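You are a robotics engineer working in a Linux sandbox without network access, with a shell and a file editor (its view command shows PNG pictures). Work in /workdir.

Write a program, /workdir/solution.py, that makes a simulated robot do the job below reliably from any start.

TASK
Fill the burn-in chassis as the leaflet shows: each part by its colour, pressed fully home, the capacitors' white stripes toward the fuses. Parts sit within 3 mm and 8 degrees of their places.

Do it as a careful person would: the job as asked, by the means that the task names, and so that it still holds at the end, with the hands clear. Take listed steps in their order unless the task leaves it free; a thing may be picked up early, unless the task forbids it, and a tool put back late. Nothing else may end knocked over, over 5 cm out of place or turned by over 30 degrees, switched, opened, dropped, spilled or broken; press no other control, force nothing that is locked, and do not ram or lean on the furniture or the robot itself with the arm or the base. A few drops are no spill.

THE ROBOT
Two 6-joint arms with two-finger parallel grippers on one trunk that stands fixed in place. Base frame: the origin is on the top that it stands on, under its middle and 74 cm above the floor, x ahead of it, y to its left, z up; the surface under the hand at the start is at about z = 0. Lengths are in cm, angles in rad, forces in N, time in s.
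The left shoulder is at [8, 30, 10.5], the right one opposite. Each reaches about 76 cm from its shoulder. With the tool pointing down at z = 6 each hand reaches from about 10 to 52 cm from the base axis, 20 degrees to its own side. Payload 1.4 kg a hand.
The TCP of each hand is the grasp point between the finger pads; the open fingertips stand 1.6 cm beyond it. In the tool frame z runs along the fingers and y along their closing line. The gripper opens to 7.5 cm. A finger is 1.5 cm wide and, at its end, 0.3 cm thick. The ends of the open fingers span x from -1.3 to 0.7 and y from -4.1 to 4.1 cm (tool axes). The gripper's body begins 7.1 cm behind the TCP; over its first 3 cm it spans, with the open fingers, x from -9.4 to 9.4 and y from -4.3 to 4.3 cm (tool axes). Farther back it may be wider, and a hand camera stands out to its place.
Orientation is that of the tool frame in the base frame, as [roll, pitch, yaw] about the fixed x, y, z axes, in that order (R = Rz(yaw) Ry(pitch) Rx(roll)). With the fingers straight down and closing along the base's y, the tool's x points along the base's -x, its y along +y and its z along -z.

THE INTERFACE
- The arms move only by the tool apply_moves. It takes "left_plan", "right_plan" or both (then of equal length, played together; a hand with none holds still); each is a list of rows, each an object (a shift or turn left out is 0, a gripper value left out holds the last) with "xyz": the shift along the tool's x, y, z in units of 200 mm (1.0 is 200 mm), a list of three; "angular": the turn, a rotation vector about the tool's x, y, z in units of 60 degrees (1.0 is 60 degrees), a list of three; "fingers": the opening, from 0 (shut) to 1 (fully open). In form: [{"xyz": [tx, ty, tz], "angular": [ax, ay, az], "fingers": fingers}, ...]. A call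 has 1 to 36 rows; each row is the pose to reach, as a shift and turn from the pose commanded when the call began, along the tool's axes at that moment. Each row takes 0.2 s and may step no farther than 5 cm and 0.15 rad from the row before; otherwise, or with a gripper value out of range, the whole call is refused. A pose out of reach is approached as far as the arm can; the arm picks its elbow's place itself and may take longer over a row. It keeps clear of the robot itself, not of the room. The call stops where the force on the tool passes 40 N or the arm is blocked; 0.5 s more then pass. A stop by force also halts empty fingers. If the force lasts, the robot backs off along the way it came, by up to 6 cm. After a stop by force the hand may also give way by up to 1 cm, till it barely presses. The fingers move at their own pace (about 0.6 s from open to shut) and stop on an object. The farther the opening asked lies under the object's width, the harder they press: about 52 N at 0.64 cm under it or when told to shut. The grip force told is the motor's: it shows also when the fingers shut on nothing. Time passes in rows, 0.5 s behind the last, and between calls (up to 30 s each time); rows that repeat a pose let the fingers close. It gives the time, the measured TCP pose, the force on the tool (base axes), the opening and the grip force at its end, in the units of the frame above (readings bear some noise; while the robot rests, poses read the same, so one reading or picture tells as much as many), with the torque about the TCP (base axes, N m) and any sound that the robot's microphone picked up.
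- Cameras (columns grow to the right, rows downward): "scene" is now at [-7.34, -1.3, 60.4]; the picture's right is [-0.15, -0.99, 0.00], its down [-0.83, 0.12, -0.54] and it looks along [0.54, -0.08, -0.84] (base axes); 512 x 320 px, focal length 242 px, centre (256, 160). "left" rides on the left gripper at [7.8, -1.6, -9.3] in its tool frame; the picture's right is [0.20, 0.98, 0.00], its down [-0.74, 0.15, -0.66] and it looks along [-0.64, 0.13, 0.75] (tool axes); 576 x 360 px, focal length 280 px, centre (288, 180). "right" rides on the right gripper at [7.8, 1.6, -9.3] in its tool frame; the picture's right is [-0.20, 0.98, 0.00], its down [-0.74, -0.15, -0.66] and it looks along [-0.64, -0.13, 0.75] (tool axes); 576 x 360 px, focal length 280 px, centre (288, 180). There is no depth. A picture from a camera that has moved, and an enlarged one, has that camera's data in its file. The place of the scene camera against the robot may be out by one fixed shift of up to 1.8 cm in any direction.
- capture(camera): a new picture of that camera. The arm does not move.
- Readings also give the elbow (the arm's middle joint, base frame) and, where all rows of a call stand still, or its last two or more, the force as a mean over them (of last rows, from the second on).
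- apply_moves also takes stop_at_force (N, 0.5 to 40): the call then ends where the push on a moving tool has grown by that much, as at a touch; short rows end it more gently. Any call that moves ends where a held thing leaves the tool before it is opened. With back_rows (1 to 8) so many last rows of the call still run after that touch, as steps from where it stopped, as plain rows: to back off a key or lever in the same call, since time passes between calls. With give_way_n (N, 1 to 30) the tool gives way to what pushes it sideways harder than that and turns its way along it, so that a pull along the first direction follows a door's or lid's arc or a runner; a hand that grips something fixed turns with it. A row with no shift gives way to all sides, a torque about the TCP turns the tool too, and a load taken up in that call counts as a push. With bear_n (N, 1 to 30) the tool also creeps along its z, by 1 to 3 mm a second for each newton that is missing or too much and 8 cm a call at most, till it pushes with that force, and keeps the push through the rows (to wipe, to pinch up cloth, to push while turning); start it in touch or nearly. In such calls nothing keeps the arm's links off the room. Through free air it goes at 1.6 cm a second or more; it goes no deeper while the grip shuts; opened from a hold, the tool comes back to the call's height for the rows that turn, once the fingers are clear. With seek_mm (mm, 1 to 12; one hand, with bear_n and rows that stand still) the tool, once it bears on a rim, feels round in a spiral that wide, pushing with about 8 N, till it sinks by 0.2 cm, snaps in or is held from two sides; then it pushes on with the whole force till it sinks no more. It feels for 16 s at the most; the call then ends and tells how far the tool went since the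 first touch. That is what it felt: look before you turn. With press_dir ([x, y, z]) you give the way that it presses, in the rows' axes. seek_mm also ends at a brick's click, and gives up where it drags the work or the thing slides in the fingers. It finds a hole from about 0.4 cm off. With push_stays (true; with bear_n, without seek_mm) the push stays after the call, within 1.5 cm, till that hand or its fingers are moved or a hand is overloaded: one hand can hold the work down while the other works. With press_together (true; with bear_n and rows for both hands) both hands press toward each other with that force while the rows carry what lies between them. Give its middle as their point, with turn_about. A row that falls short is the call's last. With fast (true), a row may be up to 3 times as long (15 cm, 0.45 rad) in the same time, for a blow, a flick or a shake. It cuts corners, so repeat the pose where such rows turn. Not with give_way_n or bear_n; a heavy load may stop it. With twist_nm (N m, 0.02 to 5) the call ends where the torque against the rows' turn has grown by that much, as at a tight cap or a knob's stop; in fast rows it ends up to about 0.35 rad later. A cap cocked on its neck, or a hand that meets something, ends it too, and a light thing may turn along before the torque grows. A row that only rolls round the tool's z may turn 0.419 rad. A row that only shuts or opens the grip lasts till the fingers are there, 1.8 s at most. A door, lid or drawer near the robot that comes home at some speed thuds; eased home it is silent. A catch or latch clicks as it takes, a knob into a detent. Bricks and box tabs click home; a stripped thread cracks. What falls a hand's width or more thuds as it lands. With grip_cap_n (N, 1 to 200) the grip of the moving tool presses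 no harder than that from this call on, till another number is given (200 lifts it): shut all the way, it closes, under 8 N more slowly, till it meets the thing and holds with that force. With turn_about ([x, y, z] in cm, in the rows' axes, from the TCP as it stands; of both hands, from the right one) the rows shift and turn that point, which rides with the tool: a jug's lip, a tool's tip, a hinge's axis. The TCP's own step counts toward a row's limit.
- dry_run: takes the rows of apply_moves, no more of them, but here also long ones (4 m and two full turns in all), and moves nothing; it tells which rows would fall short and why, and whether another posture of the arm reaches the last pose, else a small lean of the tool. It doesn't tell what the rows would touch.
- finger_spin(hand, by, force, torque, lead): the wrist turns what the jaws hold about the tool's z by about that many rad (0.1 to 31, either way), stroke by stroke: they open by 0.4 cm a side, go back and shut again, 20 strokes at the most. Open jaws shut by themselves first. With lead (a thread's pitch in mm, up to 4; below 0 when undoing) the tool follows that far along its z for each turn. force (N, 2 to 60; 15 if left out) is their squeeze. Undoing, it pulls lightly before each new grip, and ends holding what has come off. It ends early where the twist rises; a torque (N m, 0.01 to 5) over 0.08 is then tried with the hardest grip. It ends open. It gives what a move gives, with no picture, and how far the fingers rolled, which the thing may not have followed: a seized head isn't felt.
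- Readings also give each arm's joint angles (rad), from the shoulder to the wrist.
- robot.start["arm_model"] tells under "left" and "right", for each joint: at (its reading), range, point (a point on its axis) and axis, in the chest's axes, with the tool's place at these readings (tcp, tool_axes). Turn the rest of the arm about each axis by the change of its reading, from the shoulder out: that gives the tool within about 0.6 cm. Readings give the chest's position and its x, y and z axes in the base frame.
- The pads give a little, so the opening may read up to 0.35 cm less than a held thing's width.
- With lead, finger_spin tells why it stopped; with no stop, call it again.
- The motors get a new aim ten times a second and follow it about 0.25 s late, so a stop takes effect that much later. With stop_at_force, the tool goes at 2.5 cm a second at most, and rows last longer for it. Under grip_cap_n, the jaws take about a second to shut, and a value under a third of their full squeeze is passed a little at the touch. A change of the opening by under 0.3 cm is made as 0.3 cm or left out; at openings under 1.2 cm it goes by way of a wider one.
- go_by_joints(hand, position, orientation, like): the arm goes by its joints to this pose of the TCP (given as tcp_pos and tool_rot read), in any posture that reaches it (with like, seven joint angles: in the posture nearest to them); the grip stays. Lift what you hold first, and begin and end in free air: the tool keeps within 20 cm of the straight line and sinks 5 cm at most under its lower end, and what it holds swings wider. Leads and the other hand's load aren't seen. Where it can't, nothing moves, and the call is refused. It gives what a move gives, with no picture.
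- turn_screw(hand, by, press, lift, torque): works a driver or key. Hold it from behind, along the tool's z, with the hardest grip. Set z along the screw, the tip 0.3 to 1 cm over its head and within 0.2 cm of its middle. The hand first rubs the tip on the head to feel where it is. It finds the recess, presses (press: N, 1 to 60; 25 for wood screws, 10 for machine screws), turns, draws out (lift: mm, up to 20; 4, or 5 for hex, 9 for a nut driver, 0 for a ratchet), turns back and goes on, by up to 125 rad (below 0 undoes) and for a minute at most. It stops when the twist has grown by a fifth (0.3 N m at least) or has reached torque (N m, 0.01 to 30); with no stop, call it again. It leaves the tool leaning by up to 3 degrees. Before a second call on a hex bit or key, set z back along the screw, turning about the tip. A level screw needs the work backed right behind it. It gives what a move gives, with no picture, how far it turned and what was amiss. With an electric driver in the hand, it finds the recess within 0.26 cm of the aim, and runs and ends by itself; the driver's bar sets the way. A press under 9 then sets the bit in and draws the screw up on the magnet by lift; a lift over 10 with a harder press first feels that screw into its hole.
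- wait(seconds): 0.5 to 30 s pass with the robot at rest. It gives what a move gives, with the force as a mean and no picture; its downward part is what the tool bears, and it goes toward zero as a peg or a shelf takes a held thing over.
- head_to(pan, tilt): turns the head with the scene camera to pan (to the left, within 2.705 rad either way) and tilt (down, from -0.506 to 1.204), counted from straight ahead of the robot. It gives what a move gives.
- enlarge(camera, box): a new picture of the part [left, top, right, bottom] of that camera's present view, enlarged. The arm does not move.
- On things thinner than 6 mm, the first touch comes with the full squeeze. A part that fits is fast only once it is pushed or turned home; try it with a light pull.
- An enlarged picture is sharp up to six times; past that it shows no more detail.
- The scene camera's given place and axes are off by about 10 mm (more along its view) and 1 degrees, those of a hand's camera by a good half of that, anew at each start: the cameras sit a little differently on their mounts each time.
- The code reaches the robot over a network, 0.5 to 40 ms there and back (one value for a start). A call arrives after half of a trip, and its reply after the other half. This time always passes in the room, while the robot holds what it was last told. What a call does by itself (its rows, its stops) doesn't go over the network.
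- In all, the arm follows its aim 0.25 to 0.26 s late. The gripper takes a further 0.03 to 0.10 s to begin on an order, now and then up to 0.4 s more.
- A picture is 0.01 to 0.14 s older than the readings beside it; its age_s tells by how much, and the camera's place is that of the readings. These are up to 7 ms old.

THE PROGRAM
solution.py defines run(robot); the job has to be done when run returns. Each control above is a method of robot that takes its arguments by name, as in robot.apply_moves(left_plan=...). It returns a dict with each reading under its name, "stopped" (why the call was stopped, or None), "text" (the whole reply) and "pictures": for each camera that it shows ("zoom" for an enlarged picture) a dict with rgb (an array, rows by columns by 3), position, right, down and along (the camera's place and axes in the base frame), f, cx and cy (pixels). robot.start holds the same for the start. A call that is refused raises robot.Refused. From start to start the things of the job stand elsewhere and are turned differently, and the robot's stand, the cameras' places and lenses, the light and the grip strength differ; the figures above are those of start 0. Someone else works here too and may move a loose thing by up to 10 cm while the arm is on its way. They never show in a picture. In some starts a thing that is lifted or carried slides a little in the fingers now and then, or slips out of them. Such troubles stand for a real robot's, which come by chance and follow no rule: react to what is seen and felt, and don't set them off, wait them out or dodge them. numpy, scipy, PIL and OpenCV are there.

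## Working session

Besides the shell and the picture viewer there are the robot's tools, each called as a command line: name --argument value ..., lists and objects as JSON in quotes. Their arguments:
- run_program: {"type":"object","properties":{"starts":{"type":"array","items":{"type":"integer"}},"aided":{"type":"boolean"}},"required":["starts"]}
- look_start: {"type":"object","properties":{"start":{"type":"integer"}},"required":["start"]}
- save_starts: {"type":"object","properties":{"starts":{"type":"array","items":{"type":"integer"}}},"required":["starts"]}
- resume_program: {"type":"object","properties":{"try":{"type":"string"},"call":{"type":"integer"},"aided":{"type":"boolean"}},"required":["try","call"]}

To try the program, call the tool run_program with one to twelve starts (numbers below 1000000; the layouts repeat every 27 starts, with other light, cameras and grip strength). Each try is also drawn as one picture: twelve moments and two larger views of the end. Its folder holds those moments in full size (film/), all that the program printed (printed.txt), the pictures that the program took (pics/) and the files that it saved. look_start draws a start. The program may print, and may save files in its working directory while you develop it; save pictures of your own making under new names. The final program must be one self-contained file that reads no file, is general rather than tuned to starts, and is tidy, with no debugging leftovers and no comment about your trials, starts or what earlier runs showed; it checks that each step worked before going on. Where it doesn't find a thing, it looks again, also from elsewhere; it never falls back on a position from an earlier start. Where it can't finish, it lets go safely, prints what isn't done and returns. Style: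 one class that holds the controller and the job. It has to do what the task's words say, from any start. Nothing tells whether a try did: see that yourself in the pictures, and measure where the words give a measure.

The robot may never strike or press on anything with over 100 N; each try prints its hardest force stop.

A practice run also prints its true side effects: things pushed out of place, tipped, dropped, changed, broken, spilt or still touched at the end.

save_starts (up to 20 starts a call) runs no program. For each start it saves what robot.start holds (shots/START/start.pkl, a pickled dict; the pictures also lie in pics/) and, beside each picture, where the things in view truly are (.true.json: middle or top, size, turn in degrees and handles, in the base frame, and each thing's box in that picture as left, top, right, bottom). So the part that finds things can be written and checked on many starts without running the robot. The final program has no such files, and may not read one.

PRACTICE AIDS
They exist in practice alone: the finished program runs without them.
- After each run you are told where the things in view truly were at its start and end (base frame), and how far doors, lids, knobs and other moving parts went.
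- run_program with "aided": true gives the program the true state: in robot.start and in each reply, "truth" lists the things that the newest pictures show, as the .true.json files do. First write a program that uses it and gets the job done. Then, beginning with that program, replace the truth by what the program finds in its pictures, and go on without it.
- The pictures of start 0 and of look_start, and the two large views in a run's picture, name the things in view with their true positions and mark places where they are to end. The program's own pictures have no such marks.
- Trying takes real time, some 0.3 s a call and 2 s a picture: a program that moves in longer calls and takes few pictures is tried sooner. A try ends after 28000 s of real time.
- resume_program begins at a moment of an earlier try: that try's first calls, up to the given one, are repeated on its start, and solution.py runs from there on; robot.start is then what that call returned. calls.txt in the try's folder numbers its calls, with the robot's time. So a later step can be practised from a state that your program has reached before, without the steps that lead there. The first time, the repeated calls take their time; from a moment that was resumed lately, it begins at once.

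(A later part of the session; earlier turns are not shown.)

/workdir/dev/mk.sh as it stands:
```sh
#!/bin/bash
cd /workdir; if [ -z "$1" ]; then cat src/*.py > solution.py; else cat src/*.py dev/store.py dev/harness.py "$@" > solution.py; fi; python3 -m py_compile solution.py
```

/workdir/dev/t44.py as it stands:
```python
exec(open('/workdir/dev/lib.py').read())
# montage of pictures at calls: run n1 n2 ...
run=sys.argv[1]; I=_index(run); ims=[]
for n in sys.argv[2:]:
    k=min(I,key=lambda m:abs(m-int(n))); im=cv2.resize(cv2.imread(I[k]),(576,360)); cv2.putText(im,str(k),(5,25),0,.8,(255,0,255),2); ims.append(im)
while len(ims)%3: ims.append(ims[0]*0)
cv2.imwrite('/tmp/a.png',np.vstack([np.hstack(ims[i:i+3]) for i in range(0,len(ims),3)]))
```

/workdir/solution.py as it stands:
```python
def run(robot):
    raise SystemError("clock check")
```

```bash
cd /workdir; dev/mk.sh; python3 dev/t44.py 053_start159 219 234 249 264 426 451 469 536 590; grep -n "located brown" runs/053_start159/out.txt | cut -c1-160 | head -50
```

```text
38:[ 142  197.3]   located brown capacitor [ 3.45 30.53  2.12] [-0.05 -1.    0.04] m 0.78 err [-0.07  0.    0.04]
74:[ 219  293.4]   located brown capacitor [ 15.88 -16.39   1.77] [ 0.01 -1.   -0.03] m 0.89 err [ 0.18 -0.22 -0.05]
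77:[ 234  317.4]   located brown capacitor [ 15.82 -11.39   1.96] [-0. -1. -0.] m 0.90 err [ 0.12 -0.02  0.15]
80:[ 249  349.7]   located brown capacitor [ 15.88 -18.2    1.9 ] [ 0.01 -1.   -0.02] m 0.84 err [ 0.08 -0.13  0.19]
83:[ 264  377.2]   located brown capacitor [ 16.03 -14.27   1.7 ] [-0.01 -1.    0.01] m 0.82 err [ 0.03 -0.1   0.21]
143:[ 396  555.3]   located brown capacitor [ 16.1  -14.17   1.72] [-0.03 -1.   -0.01] m 0.81 err [0.09 0.   0.22]
146:[ 411  583.7]   located brown capacitor [ 16.17 -12.5    1.72] [-0.01 -1.   -0.03] m 0.74 err [ 0.07 -0.23  0.31]
149:[ 426  614.4]   located brown capacitor [ 16.17 -15.05   1.7 ] [-0.   -1.   -0.03] m 0.64 err [-0.03 -0.38  0.48]
153:[ 435  631.2]   located brown capacitor [ 16.24 -14.86   1.7 ] [ 0.02 -1.   -0.01] m 0.69 err [ 0.05 -0.19  0.5 ]
156:[ 451  657.5]   located brown capacitor [ 16.11 -16.86   2.09] [ 0.04 -1.   -0.06] m 0.53 err [-0.17  0.21  0.86]
161:[ 469  687.3]   located brown capacitor [ 16.47 -17.77   2.74] [-0.    1.   -0.05] m 0.45 err [-0.53  0.26  1.51]
164:[ 486  729.6]   located brown capacitor [ 16.6  -16.64   2.55] [ 0.05 -1.    0.06] m 0.36 err [-0.38  0.43  1.38]
167:[ 504  779.2]   located brown capacitor [ 16.51 -17.51   2.27] [ 0.03 -1.    0.01] m 0.47 err [-0.47 -0.44  1.07]
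170:[ 519  817.2]   located brown capacitor [ 16.44 -17.56   2.44] [ 0.03 -1.    0.01] m 0.55 err [-0.55 -0.49  1.14]
173:[ 536  857.9]   located brown capacitor [ 16.25 -18.5    1.78] [-0.01 -1.   -0.  ] m 0.60 err [-0.15 -0.13  0.58]
177:[ 545  872.3]   located brown capacitor [ 16.11 -18.89   2.01] [ 0.02 -1.    0.02] m 0.59 err [-0.28 -0.52  0.82]
182:[ 563  900.3]   located brown capacitor [ 16.34 -17.54   2.33] [ 0.06 -1.   -0.04] m 0.19 err [-0.64  0.83  1.12]
185:[ 578  930.1]   located brown capacitor [ 16.43 -18.46   2.33] [ 0.01 -1.    0.04] m 0.57 err [-0.56 -0.09  1.14]
189:[ 589  950.1]   located brown capacitor [ 16.44 -19.16   2.23] [-0.03  1.   -0.  ] m 0.44 err [-0.57  0.07  1.03]
190:[ 592  959.5]   located brown capacitor [ 16.05 -17.77   2.43] [ 0.12 -0.99 -0.08] m 0.57 err [-0.9   0.6   1.19]
191:[ 595  969.1]   located brown capacitor [ 16.61 -18.17   2.06] [ 0.01 -1.    0.04] m 0.41 err [-0.39  0.2   0.88]
196:[ 615  997.1]   located brown capacitor [ 16.55 -20.05   2.53] [-0.07  1.    0.  ] m 0.34 err [-1.18 -0.72  1.33]
201:[ 633 1021.0]   located brown capacitor [ 16.64 -18.64   3.08] [-0.03  1.   -0.05] m 0.47 err [-1.07  0.69  1.85]
206:[ 652 1043.7]   located brown capacitor [ 16.7  -18.04   3.06] [ 0.03 -1.    0.05] m 0.51 err [-0.98  0.43  1.88]
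207:[ 655 1052.7]   located brown capacitor [ 16.34 -18.54   3.09] [-0.09  1.    0.03] m 0.44 err [-1.4   0.79  1.9 ]
208:[ 658 1062.3]   located brown capacitor [ 16.65 -18.33   2.98] [-0.04  1.   -0.04] m 0.45 err [-1.07  1.    1.77]
213:[ 676 1084.3]   located brown capacitor [ 16.66 -17.98   3.1 ] [ 0.05 -1.    0.02] m 0.51 err [-1.02  0.49  1.91]
217:[ 688 1106.9]   located brown capacitor [ 16.63 -18.45   3.04] [-0.08  0.98 -0.18] m 0.19 err [-1.1   0.87  1.76]
220:[ 703 1144.3]   located brown capacitor [ 16.51 -19.28   2.72] [-0.04  1.   -0.06] m 0.21 err [-1.2   0.05  1.49]
223:[ 720 1180.5]   located brown capacitor [ 16.47 -17.63   2.92] [ 0.05 -1.    0.04] m 0.49 err [-1.21  0.84  1.74]
224:[ 723 1190.2]   located brown capacitor [ 16.64 -17.79   2.67] [-0.01 -1.   -0.06] m 0.36 err [-1.07  0.68  1.44]
225:[ 726 1200.0]   located brown capacitor [ 16.6  -17.63   3.12] [ 0.05 -1.    0.03] m 0.50 err [-1.08  0.84  1.94]
229:[ 736 1216.2]   located brown capacitor [ 16.51 -19.39   2.76] [-0.01  1.   -0.04] m 0.40 err [-1.19 -0.06  1.54]
230:[ 739 1226.3]   located brown capacitor [ 16.59 -18.11   2.98] [-0.03  1.   -0.05] m 0.53 err [-1.12  1.22  1.76]
235:[ 756 1248.0]   located brown capacitor [ 16.52 -17.32   3.2 ] [ 0.   -1.    0.08] m 0.38 err [-1.18  1.16  2.04]
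243:[ 786 1295.1]   located brown capacitor [ 16.63 -18.3    2.94] [ 0.03 -0.99 -0.15] m 0.10 err [-1.06  0.17  1.68]
246:[ 802 1332.1]   located brown capacitor [ 16.39 -19.24   2.83] [-0.05  0.97 -0.23] m 0.09 err [-1.33  0.08  1.53]
```

View /tmp/a.png

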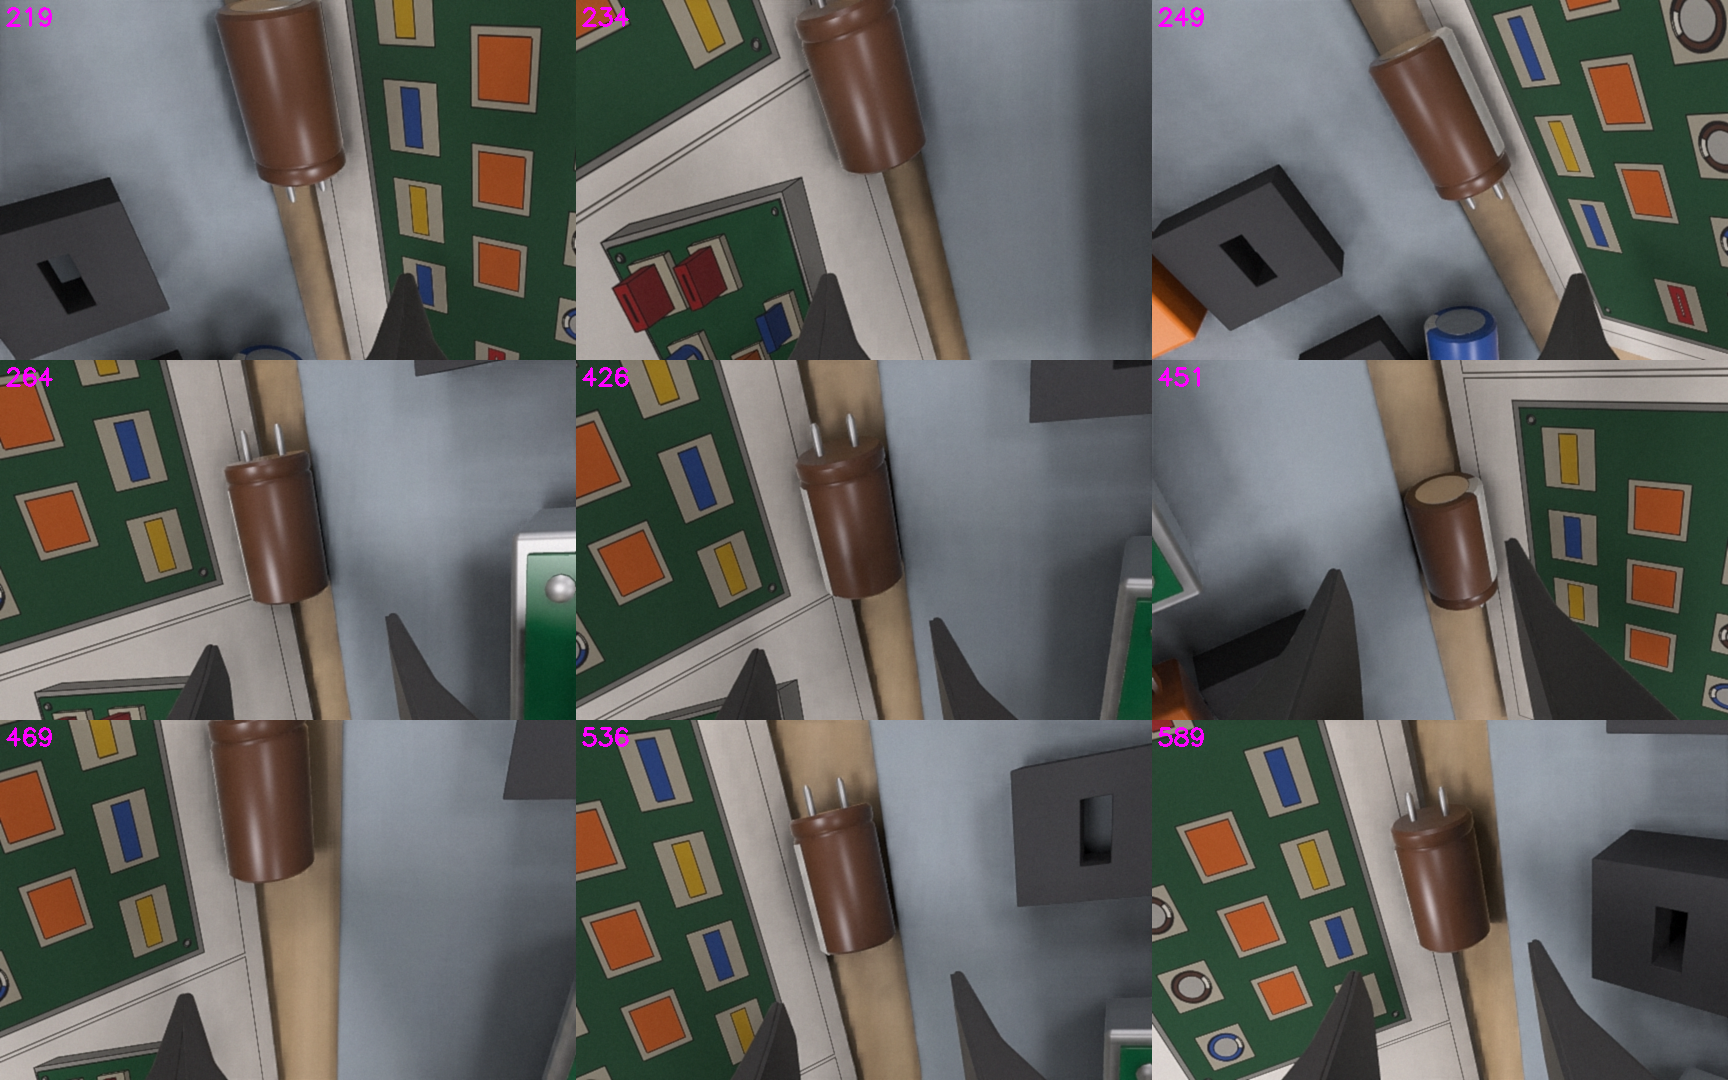

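```bash
cd /workdir; wc -l src/*.py; cat src/20_models.py | sed -n 1,200p
```

```text
    18 src/00_head.py
   202 src/10_geom.py
   209 src/20_models.py
   108 src/25_hand.py
   372 src/30_vision.py
   135 src/35_find.py
   191 src/40_plan.py
   288 src/50_ctl.py
   238 src/55_cal.py
   292 src/60_plan.py
   470 src/70_job.py
     4 src/90_run.py
  2527 total


# ---------------------------------------------------------------- the kit

SOCKET_TOP = 4.2
PANEL_TOP = 3.65
BOARD_TOP = 0.8
STRIPE = 0.48  # half the angle that a capacitor's stripe spans
DISC = 0.87  # radius of the bare metal on a capacitor's top

# half: half sizes of the body; label: those of the print on its top; pin: the length of its pins;
# pins: x, y and half sizes of each of them.
KINDS = {
    "capacitor": Record(half=(1.24, 1.24, 1.97), bevel=0.15, pin=0.86, socket=(1.6, 1.6),
                        pins=[(x, 0, 0.08, 0.08) for x in (-0.5, 0.5)]),
    "relay": Record(half=(1.3, 1.4, 1.5), bevel=0.17, label=(0.6, 0.65), pin=1.1, socket=(1.7, 1.8),
                    pins=[(x, 0, 0.04, 0.26) for x in (-0.75, 0.75)]
                    + [(0, y, 0.26, 0.04) for y in (-0.8, 0.8)]),
    "link": Record(half=(0.6, 1.55, 1.29), bevel=0.33, label=(0.075, 0.95), pin=1.6, socket=(1.6, 1.9),
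                   pins=[(0, y, 0.16, 0.16) for y in (-0.95, 0.95)]),
    "fuse": Record(half=(0.44, 1.45, 1.12), bevel=0.1, label=(0.25, 0.45), pin=1.16, socket=(1.6, 1.9),
                   pins=[(0, y, 0.04, 0.36) for y in (-0.8, 0.8)]),
}
COLOURS = {"relay": ("orange",), "link": ("red",), "capacitor": ("blue", "brown"), "fuse": ("blue", "yellow")}
# The parts that a patch of each colour may belong to.
LOOKALIKES = {"blue": [("capacitor", "blue"), ("fuse", "blue")], "red": [("link", "red")],
              "orange": [("capacitor", "brown"), ("relay", "orange")], "yellow": [("fuse", "yellow")]}
FLANGE = Record(centre=(0, 0, -0.93), half=(0.53, 1.54, 0.19))  # the rim on a fuse's top

# The sockets, in the order of the leaflet's steps.
SOCKETS = {
    "C1": ("capacitor", 5.3, 10.8), "C2": ("capacitor", 5.3, 5.4),
    "C3": ("capacitor", 5.3, 0.0), "C4": ("capacitor", 5.3, -5.4),
    "K1": ("relay", -0.1, 8.1), "K2": ("relay", -0.1, 2.7), "K3": ("relay", -0.1, -2.7),
    "J1": ("link", 5.3, -10.8), "J2": ("link", -0.1, -10.8),
    "F1": ("fuse", -5.3, 10.8), "F2": ("fuse", -5.3, 5.4),
    "F3": ("fuse", -5.3, 0.0), "F4": ("fuse", -5.3, -5.4),
}
SOCKET_SPOTS = np.array([(x, y, SOCKET_TOP) for _, x, y in SOCKETS.values()])
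HOLE_PLAY = 0.1  # how far a hole is wider than its pin on each side
CHASSIS_HALF = (8.7, 14.2)
PANEL = Record(centre=(0.09, 0, 3.57), half=(8.3, 13.81))  # the green within the chassis' white rim
HOLDERS = [(9.1, 19), (9.1, 25), (9.1, -19), (9.1, -25), (1.1, 19), (1.1, 25.5), (1.1, -19), (1.1, -25.5),
           (-6.9, 19), (-6.9, 25.5), (-6.9, -19), (-6.9, -25.5), (-12.4, 19)]

BOARD = Record(centre=(-1, 0), half=(16, 36))  # the kit board under the chassis and the holders
WORK_AREA = Record(centre=(-3, 0), half=(31, 52))  # where loose parts are looked for
TOUR = grid((8, -6, -20), (22, -22, 36, -36, 0), [1])  # where the hands' cameras look for them

# The green panel in the leaflet's view from above: its corners as places on the chassis, the
# heights of its lower and upper edge, and its width; around its middle, the standing leaflet
# and the part of it that bears pictures.
PANEL_CORNERS = grid((-8.1, 8.1), (-13.5, 13.5))
PANEL_LEVELS = (2.6, 9.9)
PANEL_WIDTH = 12.9
LEAFLET = np.array([(x, y, z) for x, z in ((-3.0, 0), (10.5, 26.6), (16.4, 0)) for y in (-8.5, 33.8)])
PRINTED = np.array([(x, y, z) for x, z in ((-2.0, 2.6), (10.0, 26.6), (14.5, 2.6)) for y in (-8.5, 33.8)])

TINT, PALE, METAL, PRINT = range(4)  # what a patch of surface looks like


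def block(x, y, half, low, high):
    return corners((x, y, (low + high) / 2), (*half, (high - low) / 2))


def rounded(centre, half, bevel):
    """Points on the corners of a box with rounded edges."""
    ball = unit(grid(*[(0, 0.45, 1)] * 3)[1:]) * bevel + np.subtract(half, bevel)
    return np.concatenate([centre + ball * signs for signs in corners((0, 0, 0), (1, 1, 1))])


def spread(half, step):
    """The middles of equal pieces, about a step long, of the range from -half to half."""
    count = max(1, round(2 * half / step))
    return ((np.arange(count) + 0.5) / count * 2 - 1) * half


def box_skin(centre, half, step, look):
    """Patches on a box, as rows of position, normal, area and look."""
    faces = []
    for axis, sign in product(range(3), (-1, 1)):
        points = grid(*[[sign * h] if i == axis else spread(h, step) for i, h in enumerate(half)])
        area = 4 * np.prod(half) / half[axis] / len(points)
        faces.append(np.c_[points + centre, np.tile([*np.eye(3)[axis] * sign, area, look], (len(points), 1))])
    return np.concatenate(faces)


def on_stripe(points, margin=0.0):
    return (abs(np.arctan2(points[:, 1], points[:, 0])) < STRIPE + margin) & (points[:, 2] < 1.35)


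def part_skin(name, step):
    """Patches on a part's body, label and pins; the small ones count for more than their area."""
    kind = KINDS[name]
    skin = box_skin((0, 0, 0), kind.half, step, TINT)
    if name == "capacitor":
        radius, _, half = kind.half
        ends = skin[(skin[:, 5] != 0) & (length(skin[:, :2]) < radius)]
        ends[(ends[:, 2] < 0) & (length(ends[:, :2]) < DISC), 7] = PALE
        angle, z = grid(spread(np.pi, step / radius), spread(half, step)).T
        out = np.c_[np.cos(angle), np.sin(angle)]
        area = np.full(len(z), 4 * np.pi * radius * half / len(z))
        skin = np.r_[ends, np.c_[out * radius, z, out, 0 * z, area, 0 * z]]
        skin[on_stripe(skin), 7] = PALE
        label = skin[:0]
    else:
        label = box_skin((0, 0, 0), (*kind.label, kind.half[2]), step * 0.8, PRINT)
        label = label[label[:, 5] < 0]
        label[:, 6] = 0.09 * skin[:, 6].sum() / len(label)
    pins = [box_skin((x, y, kind.half[2] + kind.pin / 2), (hx, hy, kind.pin / 2), step * 0.8, METAL)
            for x, y, hx, hy in kind.pins]
    pins = np.concatenate(pins)
    pins[:, 6] *= np.clip(0.25 * skin[:, 6].sum() / pins[:, 6].sum(), 1, 5)
    return np.r_[skin, label, pins]


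def ring_marks(centre, radius, normal, count):
    """The edge of a round mark, as rows of position, direction into the mark and normal."""
    out = drum(1, [0], count)
    return np.c_[centre + out * radius, -out, np.tile(normal, (count, 1))]


def oblong_marks(centre, half, normal, step):
    """The edge of an oblong mark, in the same form."""
    rim = box_skin(centre, (*half, 1e-3), step, 0)
    rim = rim[rim[:, 5] == 0]
    return np.c_[rim[:, :3], -rim[:, 3:6], np.tile(normal, (len(rim), 1))]


def look_alike_turns(name):
    """The turns that leave a part's outline nearly the same; the first is no turn."""
    if name == "capacitor":
        spins = about(EY, [[0], [np.pi]]) @ about(EZ, np.arange(24) * np.pi / 12)
    else:
        spins, half = Rotation.create_group("O").as_matrix().round(), KINDS[name].half
        spins = spins[abs(abs(spins) @ half - half).max(1) < 0.4]
        spins = spins[np.argsort(-np.trace(spins, 0, 1, 2))]
    return rigid(spins.reshape(-1, 3, 3))


def part_shape(name):
    """What the cameras and the planner know of a kind of part."""
    kind = KINDS[name]
    radius, _, half = kind.half
    pieces, marks = [rounded((0, 0, 0), kind.half, kind.bevel)], np.zeros((0, 9))
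    body = corners((0, 0, 0), kind.half)
    if name == "fuse":
        pieces.append(rounded(FLANGE.centre, FLANGE.half, kind.bevel))
    if name == "capacitor":
        body = drum(radius, (-half, half))
        pieces = [np.concatenate([
            drum(radius - kind.bevel * (1 - np.cos(a)), np.array([-1, 1]) * (half - kind.bevel * (1 - np.sin(a))), 48)
            for a in np.linspace(0, np.pi / 2, 4)])]
        marks = ring_marks(-half * EZ, DISC, -EZ, 36)
        marks = marks[~on_stripe(marks, 0.2)]
        for sign, z in product((-1, 1), np.linspace(-1.6, 1.0, 20)):
            out, along, _ = about(EZ, sign * STRIPE).T
            marks = np.r_[marks, [[*out * radius + z * EZ, *-sign * along, *out]]]
        for sign, r in product((-1, 1), np.linspace(DISC + 0.1, radius - 0.1, 4)):
            out, along, _ = about(EZ, sign * STRIPE).T
            marks = np.r_[marks, [[*out * r - half * EZ, *-sign * along, *-EZ]]]
    if name == "link":
        marks = oblong_marks(-half * EZ, kind.label, -EZ, 0.1)
    pins = np.concatenate([block(x, y, (hx, hy), half, half + kind.pin) for x, y, hx, hy in kind.pins])
    skin = part_skin(name, 1.1)
    skin = skin[skin[:, 7] <= PALE]
    return Record(name=name, turns=look_alike_turns(name), half=np.array(kind.half), pieces=pieces, marks=marks,
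                  body=solid(body), pins=solid(pins), coarse=part_skin(name, 0.42), fine=part_skin(name, 0.14),
                  probes=np.r_[body, skin[:, :3]], area=skin[:, 6].sum() / 4,
                  thin=2 * max(kind.pins[0][2:]) + 0.35, gloss=0.9 if name == "capacitor" else 0.6,
                  tips=np.array([(x, y, half + kind.pin) for x, y, _, _ in kind.pins]))


def chassis_shape():
    """The white sockets with their holes, on the green panel."""
    pieces, marks = [], [oblong_marks(PANEL.centre, PANEL.half, EZ, 0.5)]
    xy = grid(spread(CHASSIS_HALF[0] - 0.3, 0.9), spread(CHASSIS_HALF[1] - 0.3, 0.9))
    white = np.zeros(len(xy), bool)
    for name, x, y in SOCKETS.values():
        kind = KINDS[name]
        pieces.append(block(x, y, kind.socket, PANEL_TOP, SOCKET_TOP))
        white |= (abs(xy - (x, y)) < kind.socket).all(1)
        for px, py, hx, hy in kind.pins:
            centre = np.array([x + px, y + py, SOCKET_TOP])
            if hx == hy:
                marks.append(ring_marks(centre, hx + HOLE_PLAY, EZ, 10))
            else:
                marks.append(oblong_marks(centre, (hx + HOLE_PLAY, hy + HOLE_PLAY), EZ, 0.25))
    skin = np.c_[xy, np.where(white, SOCKET_TOP, PANEL_TOP), np.tile([*EZ, 0.8], (len(xy), 1)),
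                 np.where(white, PALE, TINT)]
    return Record(name="chassis", pieces=pieces, marks=np.concatenate(marks), coarse=skin, gloss=0)


def home_pose(socket):
    """The pose on the chassis of a part that is fully home in the socket."""
    name, x, y = SOCKETS[socket]
    return rigid(DOWN, (x, y, SOCKET_TOP + KINDS[name].half[2]))


def chassis_bodies():
```

```bash
cd /workdir; cat src/35_find.py
```

```text
def blobs(mask, least):
    """The pixels of each patch of the mask that has at least this area, largest first."""
    _, labels, stats, _ = cv2.connectedComponentsWithStats(mask.astype(np.uint8))
    areas = stats[1:, cv2.CC_STAT_AREA]
    return [np.argwhere(labels == i + 1)[:, ::-1] * 1.0 for i in np.argsort(-areas) if areas[i] >= least]


def chassis_guesses(view):
    """Poses that the chassis may have, but for a half turn, by the green patches in a view in the base frame."""
    for pixels in blobs(tint(view, "green") > 0.5, 200)[:3]:
        centre, size, angle = cv2.minAreaRect(on_level(view, pixels, PANEL_TOP)[:, :2].astype(np.float32))
        yaw = np.radians(angle + 90 * (size[0] > size[1]))
        if 20 < max(size) < 40:
            yield rigid(about(EZ, yaw), (*centre, 0))


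def leaflet_panels(view):
    """The pixels of the corners of green patches behind the chassis, and the sheet's pose by each."""
    for pixels in blobs(tint(view, "green") > 0.5, 4e-3 * view.f ** 2)[:6]:
        ray = rays(view, pixels)
        upright = ray[:, :0:-1] / ray[:, :1]
        quad = pixels[(upright / upright.std(0) @ np.sign(PANEL_CORNERS).T).argmax(0)]
        spots = on_level(view, quad, np.repeat(PANEL_LEVELS, 2)[:, None])
        across = (spots[1] - spots[0] + spots[3] - spots[2]) / 2
        if spots[:, 0].min() > CHASSIS_HALF[0] + 2 and abs(length(across) - PANEL_WIDTH) < 1.5:
            yaw = np.arctan2(-across[0], across[1])
            yield quad, rigid(about(EZ, yaw), spots.mean(0) * (1, 1, 0))


def read_panel(view, quad):
    """The colour for each socket as a green panel shows it; None if it is not the view from above."""
    mapping = cv2.getPerspectiveTransform(PANEL_CORNERS.astype(np.float32), quad.astype(np.float32))
    patch = grid(spread(1.5, 0.1), spread(1.5, 0.1))
    pixels = {socket: cv2.perspectiveTransform((patch + (x, y))[None], mapping)
              for socket, (_, x, y) in SOCKETS.items()}
    colours = {}
    for name, choices in COLOURS.items():
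        places = {socket: pixels[socket] for socket in SOCKETS if SOCKETS[socket][0] == name}
        if len(choices) == 1 and min(lookup(tint(view, choices[0]), at).mean() for at in places.values()) < 0.1:
            return None
        blueness = np.array([lookup(view.rgb, at)[0].mean(0) @ (-1, 0, 1) for at in places.values()])
        if len(choices) == 2 and np.ptp(blueness) < 0.025:
            return None
        for socket, blue in zip(places, blueness > (blueness.min() + blueness.max()) / 2):
            colours[socket] = choices[0 if blue else -1]
    return colours


def fit_mount(views, width, mount):
    """The hand camera's pose on the tool, by its views of the shut and the open fingers; or None."""
    tips = [(0, APEX), (1, APEX + (width / 2 + 0.16) * EY), (1, APEX - (width / 2 + 0.16) * EY)]
    views = [Record(**{**vars(view), "pose": mount}) for view in views]
    greys = [view.rgb[..., 0] for view in views]
    up = unit(np.diff(project(views[0], np.array([APEX - EY, APEX + EY]))[0], axis=0)[0]) @ [[0, -1], [1, 0]]
    seen = []
    for i, tip in tips:
        dark = (np.percentile(greys[i], 3) + np.median(greys[i][:100])) / 2
        patches = blobs((greys[i] < dark) & (greys[1 - i] > greys[i] * 1.5), 150)
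        pixels = np.concatenate([np.zeros((0, 2))] + patches)
        pixels = pixels[length(pixels - project(views[i], tip)[0]) < 80]
        if not len(pixels):
            return None
        seen.append(pixels[pixels @ up > (pixels @ up).max() - 3].mean(0) + up * 1.5)

    def misses(step):
        views[0].pose = views[1].pose = nudge(mount, step)
        pixels = [project(views[i], tip)[0] for i, tip in tips]
        return np.r_[np.ravel(np.subtract(pixels, seen)), step / (0.6, 0.6, 0.6, 0.01, 0.01, 0.01)]

    fit = least_squares(misses, np.zeros(6))
    return nudge(mount, fit.x) if length(fit.fun) < 5 else None


def part_bodies(part):
    return [moved(part.shape.body, part.pose), moved(part.shape.pins, part.pose)]


def in_work_area(points):
    return (abs(points[..., :2] - WORK_AREA.centre) < WORK_AREA.half).all(-1)


def lookalikes(colour):
    """The kinds and colours of the parts that may pass for one of this colour."""
    return next(kinds for kinds in LOOKALIKES.values() if colour in dict(kinds).values())


def coloured_spots(view, known):
    """The places and colours of what shows in the work area besides the known bodies, nearest first."""
    covered = cv2.dilate((depth_map(view, known) < FAR).astype(np.uint8), np.ones((7, 7), np.uint8))
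    spots = []
    for colour in LOOKALIKES:
        mask = (tint(view, colour) > 0.5) & (covered == 0)
        inward = cv2.distanceTransform(mask.astype(np.uint8), cv2.DIST_L2, 3)
        for pixels in blobs(mask, 8):
            merit = lookup(inward, pixels[None, :30000])[0] - 0.2 * length(pixels[:30000] - pixels.mean(0))
            place = on_level(view, pixels[merit.argmax()], 2.0)
            area = len(pixels) * (project(view, place)[1] / view.f) ** 2
            if in_work_area(place) and 0.6 < area < 60:
                spots.append(Record(place=place, colour=colour))
    return sorted(spots, key=lambda spot: length(spot.place - view.pose[:3, 3]))


def recognise(views, place, colour, bodies, rng, guess=None):
    """The part that best explains a patch of the colour at this place in the first view, or None."""
    parts = []
    for name, shade in lookalikes(colour):
        shape = SHAPES[name]
        seeds = resting_poses(views[0], shape, project(views[0], place)[0], bodies, rng)
        if guess is not None:
            near = nudge(guess, rng.normal(size=(8, 1, 6)) * (0.2, 0.2, 0.1, 0, 0, 0)) @ shape.turns
            seeds = np.r_[near.reshape(-1, 4, 4), seeds]
        fit = fit_loose(views, shape, shade, seeds, bodies, rng)
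        if fit.share > 0.3 and fit.ratings[0] * shape.area > 1.2:
            merit = fit.score * shape.area
            parts.append(Record(shape=shape, colour=shade, pose=fit.pose, votes=fit.votes, merit=merit))
    return max(parts, key=lambda part: part.merit, default=None)


def tinted_share(view, part, pose):
    """How much of the part's coloured surface shows its colour, if it has this pose; 1 if it is hidden."""
    scale = view.f / project(view, pose[:3, 3])[1]
    skin = part.shape.fine[part.shape.fine[:, 7] == TINT]
    own = tint(view, part.colour)
    votes, area = (agreement(view, image, part.shape, skin, pose[None])[0] for image in (own, np.ones_like(own)))
    return votes / area if area > 1.2 * scale ** 2 else 1.0


def still_there(view, part):
    """Whether the view leaves it open that the part lies where it was seen."""
    if tinted_share(view, part, part.pose) > 0.35:
        return True
    fit = refine([view], part.shape, part.colour, part.pose, np.repeat((0.05, 0.02), 3), (0.15, 0.08, 0.05))
    return fit.share > 0.6 and tinted_share(view, part, fit.pose) > 0.1
```

```bash
cd /workdir; sed -n 200,210p src/20_models.py; grep -n "^def " src/30_vision.py; sed -n '/^def rest/,$p' src/30_vision.py; cat src/55_cal.py | sed -n '/def find_chassis/,$p'
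```

```text
def chassis_bodies():
    blocks = [block(x, y, KINDS[name].socket, 0, SOCKET_TOP) for name, x, y in SOCKETS.values()]
    return [solid(points) for points in blocks + [block(0, 0, CHASSIS_HALF, 0, PANEL_TOP)]]


SHAPES = {name: part_shape(name) for name in KINDS}
CHASSIS = chassis_shape()
CHASSIS_BODIES = chassis_bodies()
GROUND = [solid(block(0, 0, (90, 90), -5, 0)), solid(block(*BOARD.centre, BOARD.half, -1, BOARD_TOP))]
HOLDER_BODIES = [solid(block(x, y, (1.9, 1.6) if (x, y) == HOLDERS[2] else (1.6, 1.9), 0, 2.6)) for x, y in HOLDERS]
14:def camera_pose(picture):
19:def make_view(picture, pose, gains):
27:def project(view, points):
34:def rays(view, pixels):
40:def on_level(view, pixels, z):
46:def in_frame(view, pixels, margin=0):
50:def lookup(image, pixels):
55:def depth_map(view, bodies):
71:def mask_off(view, bodies):
76:def reframed(view, frame):
81:def tint(view, colour):
93:def morph(image, operation, size):
97:def evidence(view, shape, colour, scale):
112:def agreement(view, maps, shape, skin, poses):
136:def climb(score, poses, scatter, keep, rng, rounds=12):
151:def outline(view, shape, pose):
190:def edges(view, shape, pose, inner, reach):
224:def refine(views, shape, colour, pose, slack, reaches=(0.35, 0.25, 0.15, 0.08, 0.05), prior=None, shifts=None):
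256:def fit_chassis(view, rng, doubt):
271:def board_colours(view):
280:def clearance(shape, poses, bodies):
284:def plausibility(shape, poses, bodies):
298:def witness(view, shape, colour, pose):
304:def rate(seen, poses, fine=False):
310:def resting_poses(view, shape, pixel, bodies, rng):
324:def distinct(shape, poses, count):
333:def apart(shape, first, second):
339:def vote(seen, pose):
344:def best_shift(seen, pose):
350:def fit_loose(views, shape, colour, seeds, bodies, rng):
def resting_poses(view, shape, pixel, bodies, rng):
    """Poses in which a part that shows at the pixel could rest on the bodies."""
    faces = np.r_[about(EY, np.arange(4) * np.pi / 2), about(EX, [-np.pi / 2, np.pi / 2])]
    rolls = about(EZ, np.arange(0, 6.2, np.pi / 4) if shape.name == "capacitor" else np.zeros(1))
    flat = about(EZ, np.arange(0, 6.2, np.pi / 12))[:, None, None] @ faces[:, None] @ rolls
    spins = np.r_[flat.reshape(-1, 3, 3), Rotation.random(900, random_state=rng).as_matrix()]
    spots = np.array([on_level(view, pixel, z) for z in np.arange(0.5, 7.5, 0.4)])
    free = distance(bodies, spots) > 0.2
    poses = rigid(spins[:, None], spots[free][:10] if free.any() else spots[-1:])
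    fits = clearance(shape, poses, bodies) > -0.25
    poses = poses[np.arange(len(poses)), np.where(fits.any(1), fits.argmax(1), -1)]
    return nudge(poses, rng.normal(size=(len(poses), 6)) * [0.35, 0.35, 0, 0, 0, 0])


def distinct(shape, poses, count):
    """The first few of the poses that differ in more than the part's symmetry."""
    chosen = []
    for pose in poses:
        if all(apart(shape, pose, other) > 0.45 for other in chosen) and len(chosen) < count:
            chosen.append(pose)
    return chosen


def apart(shape, first, second):
    """How far the part's corners are from each other in two poses."""
    twins = [second] if shape.name == "capacitor" else [second, second @ HALF_TURN]
    return min(length(carry(first, shape.body.points) - carry(twin, shape.body.points)).max() for twin in twins)


def vote(seen, pose):
    """How well the witness agrees with each way round that a part with the outline of this pose may be."""
    return rate(seen, pose @ seen.shape.turns, True)


def best_shift(seen, pose):
    """The shift across the line of sight that best lays the pose on a witness."""
    steps = grid(*[np.linspace(-0.8, 0.8, 9)] * 2) @ seen.view.pose[:3, :2].T
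    return steps[np.argmax(rate(seen, shift(steps) @ pose) - 0.08 * length(steps))]


def fit_loose(views, shape, colour, seeds, bodies, rng):
    """The pose of a loose part that best explains the views, searched for from the seeds."""
    witnesses = [witness(view, shape, colour, seeds[0]) for view in views]
    scatter = np.array([0.25, 0.25, 0.2, 0.15, 0.15, 0.15])
    guesses = []
    for seen in witnesses:
        def score(poses):
            return rate(seen, poses) + plausibility(shape, poses, bodies)
        found = distinct(shape, climb(score, seeds, scatter, 30, rng), 4)
        twins = np.concatenate([pose @ shape.turns for pose in found[:2]])
        guesses += found + distinct(shape, climb(score, twins, scatter / 2, 16, rng, 6), 6)
    fits = []
    for guess in distinct(shape, guesses, 20):
        shifts = np.array([best_shift(seen, guess) for seen in witnesses])
        fit = refine(views, shape, colour, shift(shifts[0]) @ guess, [0.15, 0.15, 0.08, 0.06, 0.06, 0.06],
                     shifts=shifts - shifts[0])
        fit.ratings = [rate(seen, shift([offset]) @ fit.pose, True)[0] for seen, offset in zip(witnesses, fit.shifts)]
        fit.score = (fit.ratings[0] + 0.7 * np.maximum(fit.ratings[1:], 0).sum()) / (0.3 + 0.7 * len(views))
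        fit.score += 0.15 * fit.share + plausibility(shape, fit.pose[None], bodies)[0] - 0.1 * length(fit.shifts).max()
        fits.append(fit)
    fit = max(fits, key=lambda fit: fit.score)
    fit.votes = sum(vote(seen, shift(offset) @ fit.pose) for seen, offset in zip(witnesses, fit.shifts))
    return fit
    def find_chassis(self):
        """Find the chassis, turn the head to it and set the world frame on it."""
        for pan, tilt in product((-0.25, 0.35, -0.85), (0.95, 0.65)):
            for guess in chassis_guesses(self.turn_head(pan, tilt)):
                ahead = guess[:3, 3] - self.head.pose[:3, 3]
                whole = self.turn_head(np.arctan2(ahead[1], ahead[0]), np.arctan2(-ahead[2], length(ahead[:2])))
                view = self.look(self.head, guess[:3, 3] + PANEL_TOP * EZ, 3.5)
                ways = reframed(view, guess), reframed(view, guess @ HALF_TURN)
                fits = [fit for fit in (fit_chassis(way, self.rng, 1.0) for way in ways) if fit]
                if fits:
                    self.head.pose = whole.pose = max(fits, key=lambda fit: fit.matched).camera
                    self.chassis, self.stand = np.eye(4), invert(levelled(view.pose @ invert(self.head.pose)))
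                    self.set_errors(self.errors)
                    self.meetings = self.stand @ rigid(Rotation.random(6000, random_state=self.rng).as_matrix(),
                                                       self.rng.uniform(*MEETING_ZONE, (6000, 3)))
                    colours = board_colours(mask_off(whole, self.things() + self.arm_bodies()))
                    self.head.gains = BOARD_COLOUR / np.median(colours, 0)
                    return
        raise RuntimeError("the chassis was not found")

    def read_leaflet(self):
        """Find the leaflet and read from it which colour goes into each socket."""
        for y, zoom in product((-15, 5, -35, 25), (3, 2)):
            for _, sheet in leaflet_panels(self.look(self.head, (20, y, 6), zoom)):
                view = self.look(self.head, sheet[:3, 3] + np.mean(PANEL_LEVELS) * EZ, 6)
                for quad, sheet in leaflet_panels(view):
                    self.wanted = read_panel(view, quad) or {}
                    if self.wanted:
                        self.leaflet, self.printed = [solid(carry(sheet, LEAFLET))], [solid(carry(sheet, PRINTED))]
                        return
        raise RuntimeError("the leaflet could not be read")

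    def align(self, eye, view):
        """Set a view in its true place by the sockets, and note if the chassis has moved; False if they don't show."""
        masked = mask_off(view, self.fittings() + self.loose_bodies() + self.screens(eye))
        guesses = [(self.chassis, doubt) for doubt in (0.3, 0.8, 2.0)]
        if eye is self.head:
            guesses += [(guess if guess[0, 0] > 0 else guess @ HALF_TURN, 1.0) for guess in chassis_guesses(view)]
        best = None
        for guess, doubt in guesses:
            fit = fit_chassis(reframed(masked, guess), self.rng, doubt)
            if not fit or (fit.share < GOOD_SHARE and length(fit.pose[:3, 3]) > 2.5):
                continue  # a slip from one socket to the next also fits fairly well
            if best is None or fit.matched > 1.1 * best.matched:
                best = fit
            if best.share > GOOD_SHARE:
                break
        if best is None:
            return False
        chassis = levelled(view.pose @ invert(best.camera))
        if length(gap(self.chassis, chassis) * (1, 1, 1, 12, 12, 12)) > 0.3:
            self.chassis = chassis
        view.pose = self.chassis @ best.camera
        return True

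    def supports(self, place, without=None):
        """The bodies near a place on which a part could rest."""
        return [body for body in self.things(without) if distance([body], place[None], 6)[0] < 6]

    def belongs(self, part, socket):
        return (part.shape.name, part.colour) == (SOCKETS[socket][0], self.wanted[socket])

    def is_phantom(self, part):
        """Whether what was taken for a loose part is one that already stands in a socket."""
        return clearance(part.shape, part.pose, self.seated()) < -0.35

    def register(self, part):
        """Note a part that has been found: as placed if it stands in a socket that it belongs in."""
        for socket in SOCKETS:
            home = self.home(socket)
            raised = shift(np.clip(part.pose[2, 3] - home[2, 3], 0, KINDS[part.shape.name].pin) * EZ) @ home
            if socket not in self.placed and self.belongs(part, socket) and apart(part.shape, part.pose, raised) < 0.6:
                self.placed[socket] = part
                return
        self.loose.append(part)

    def collect(self, eye, view):
        """Bring the list of loose parts up to date with a view."""
        screens = self.screens(eye)
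        self.loose = [part for part in self.loose if still_there(mask_off(view, self.things(part) + screens), part)]
        older, tried = list(self.loose), np.zeros((0, 3))
        while len(tried) < 20:
            spots = coloured_spots(view, self.printed + self.seated() + self.loose_bodies() + screens)
            spot = next((spot for spot in spots if (length(tried - spot.place) > 1).all()), None)
            if spot is None:
                break
            beside = [length(part.pose[:3, 3] - spot.place) < 3 and lookalikes(part.colour) == lookalikes(spot.colour)
                      for part in older]
            if any(beside):  # the colour shows past the outline of a known part, which is then fitted anew
                self.forget(older.pop(np.argmax(beside)))
                continue
            tried = np.r_[tried, [spot.place]]
            close = mask_off(self.look(eye, spot.place, 6 if eye is self.head else 2.2), self.things() + screens)
            close.depth[depth_map(close, self.loose_bodies()) < FAR] = 0
            part = recognise([close], spot.place, spot.colour, self.supports(spot.place), self.rng)
            if part and not self.is_phantom(part):
                part.view, part.tries = close, 0
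                self.register(part)

    def check_chassis(self):
        """Look with the head where the chassis stands; gives the view."""
        view = self.look(self.head, self.chassis[:3, 3] + PANEL_TOP * EZ, 3.5)
        self.align(self.head, view)
        return view

    def survey(self):
        """With the arms out of the way, look at the chassis and over the whole table with the head."""
        for arm in self.arms:
            self.park(arm)
        view = self.check_chassis()
        for socket, part in self.placed.items():
            part.pose = self.home(socket)
            if not still_there(mask_off(view, self.things(part) + self.arm_bodies()), part):
                self.done.discard(socket)
        for x, y in ((6, 0), (4, 27), (4, -27), (-18, 22), (-18, -22)):
            self.collect(self.head, self.look(self.head, (x, y, 0), 2))
```

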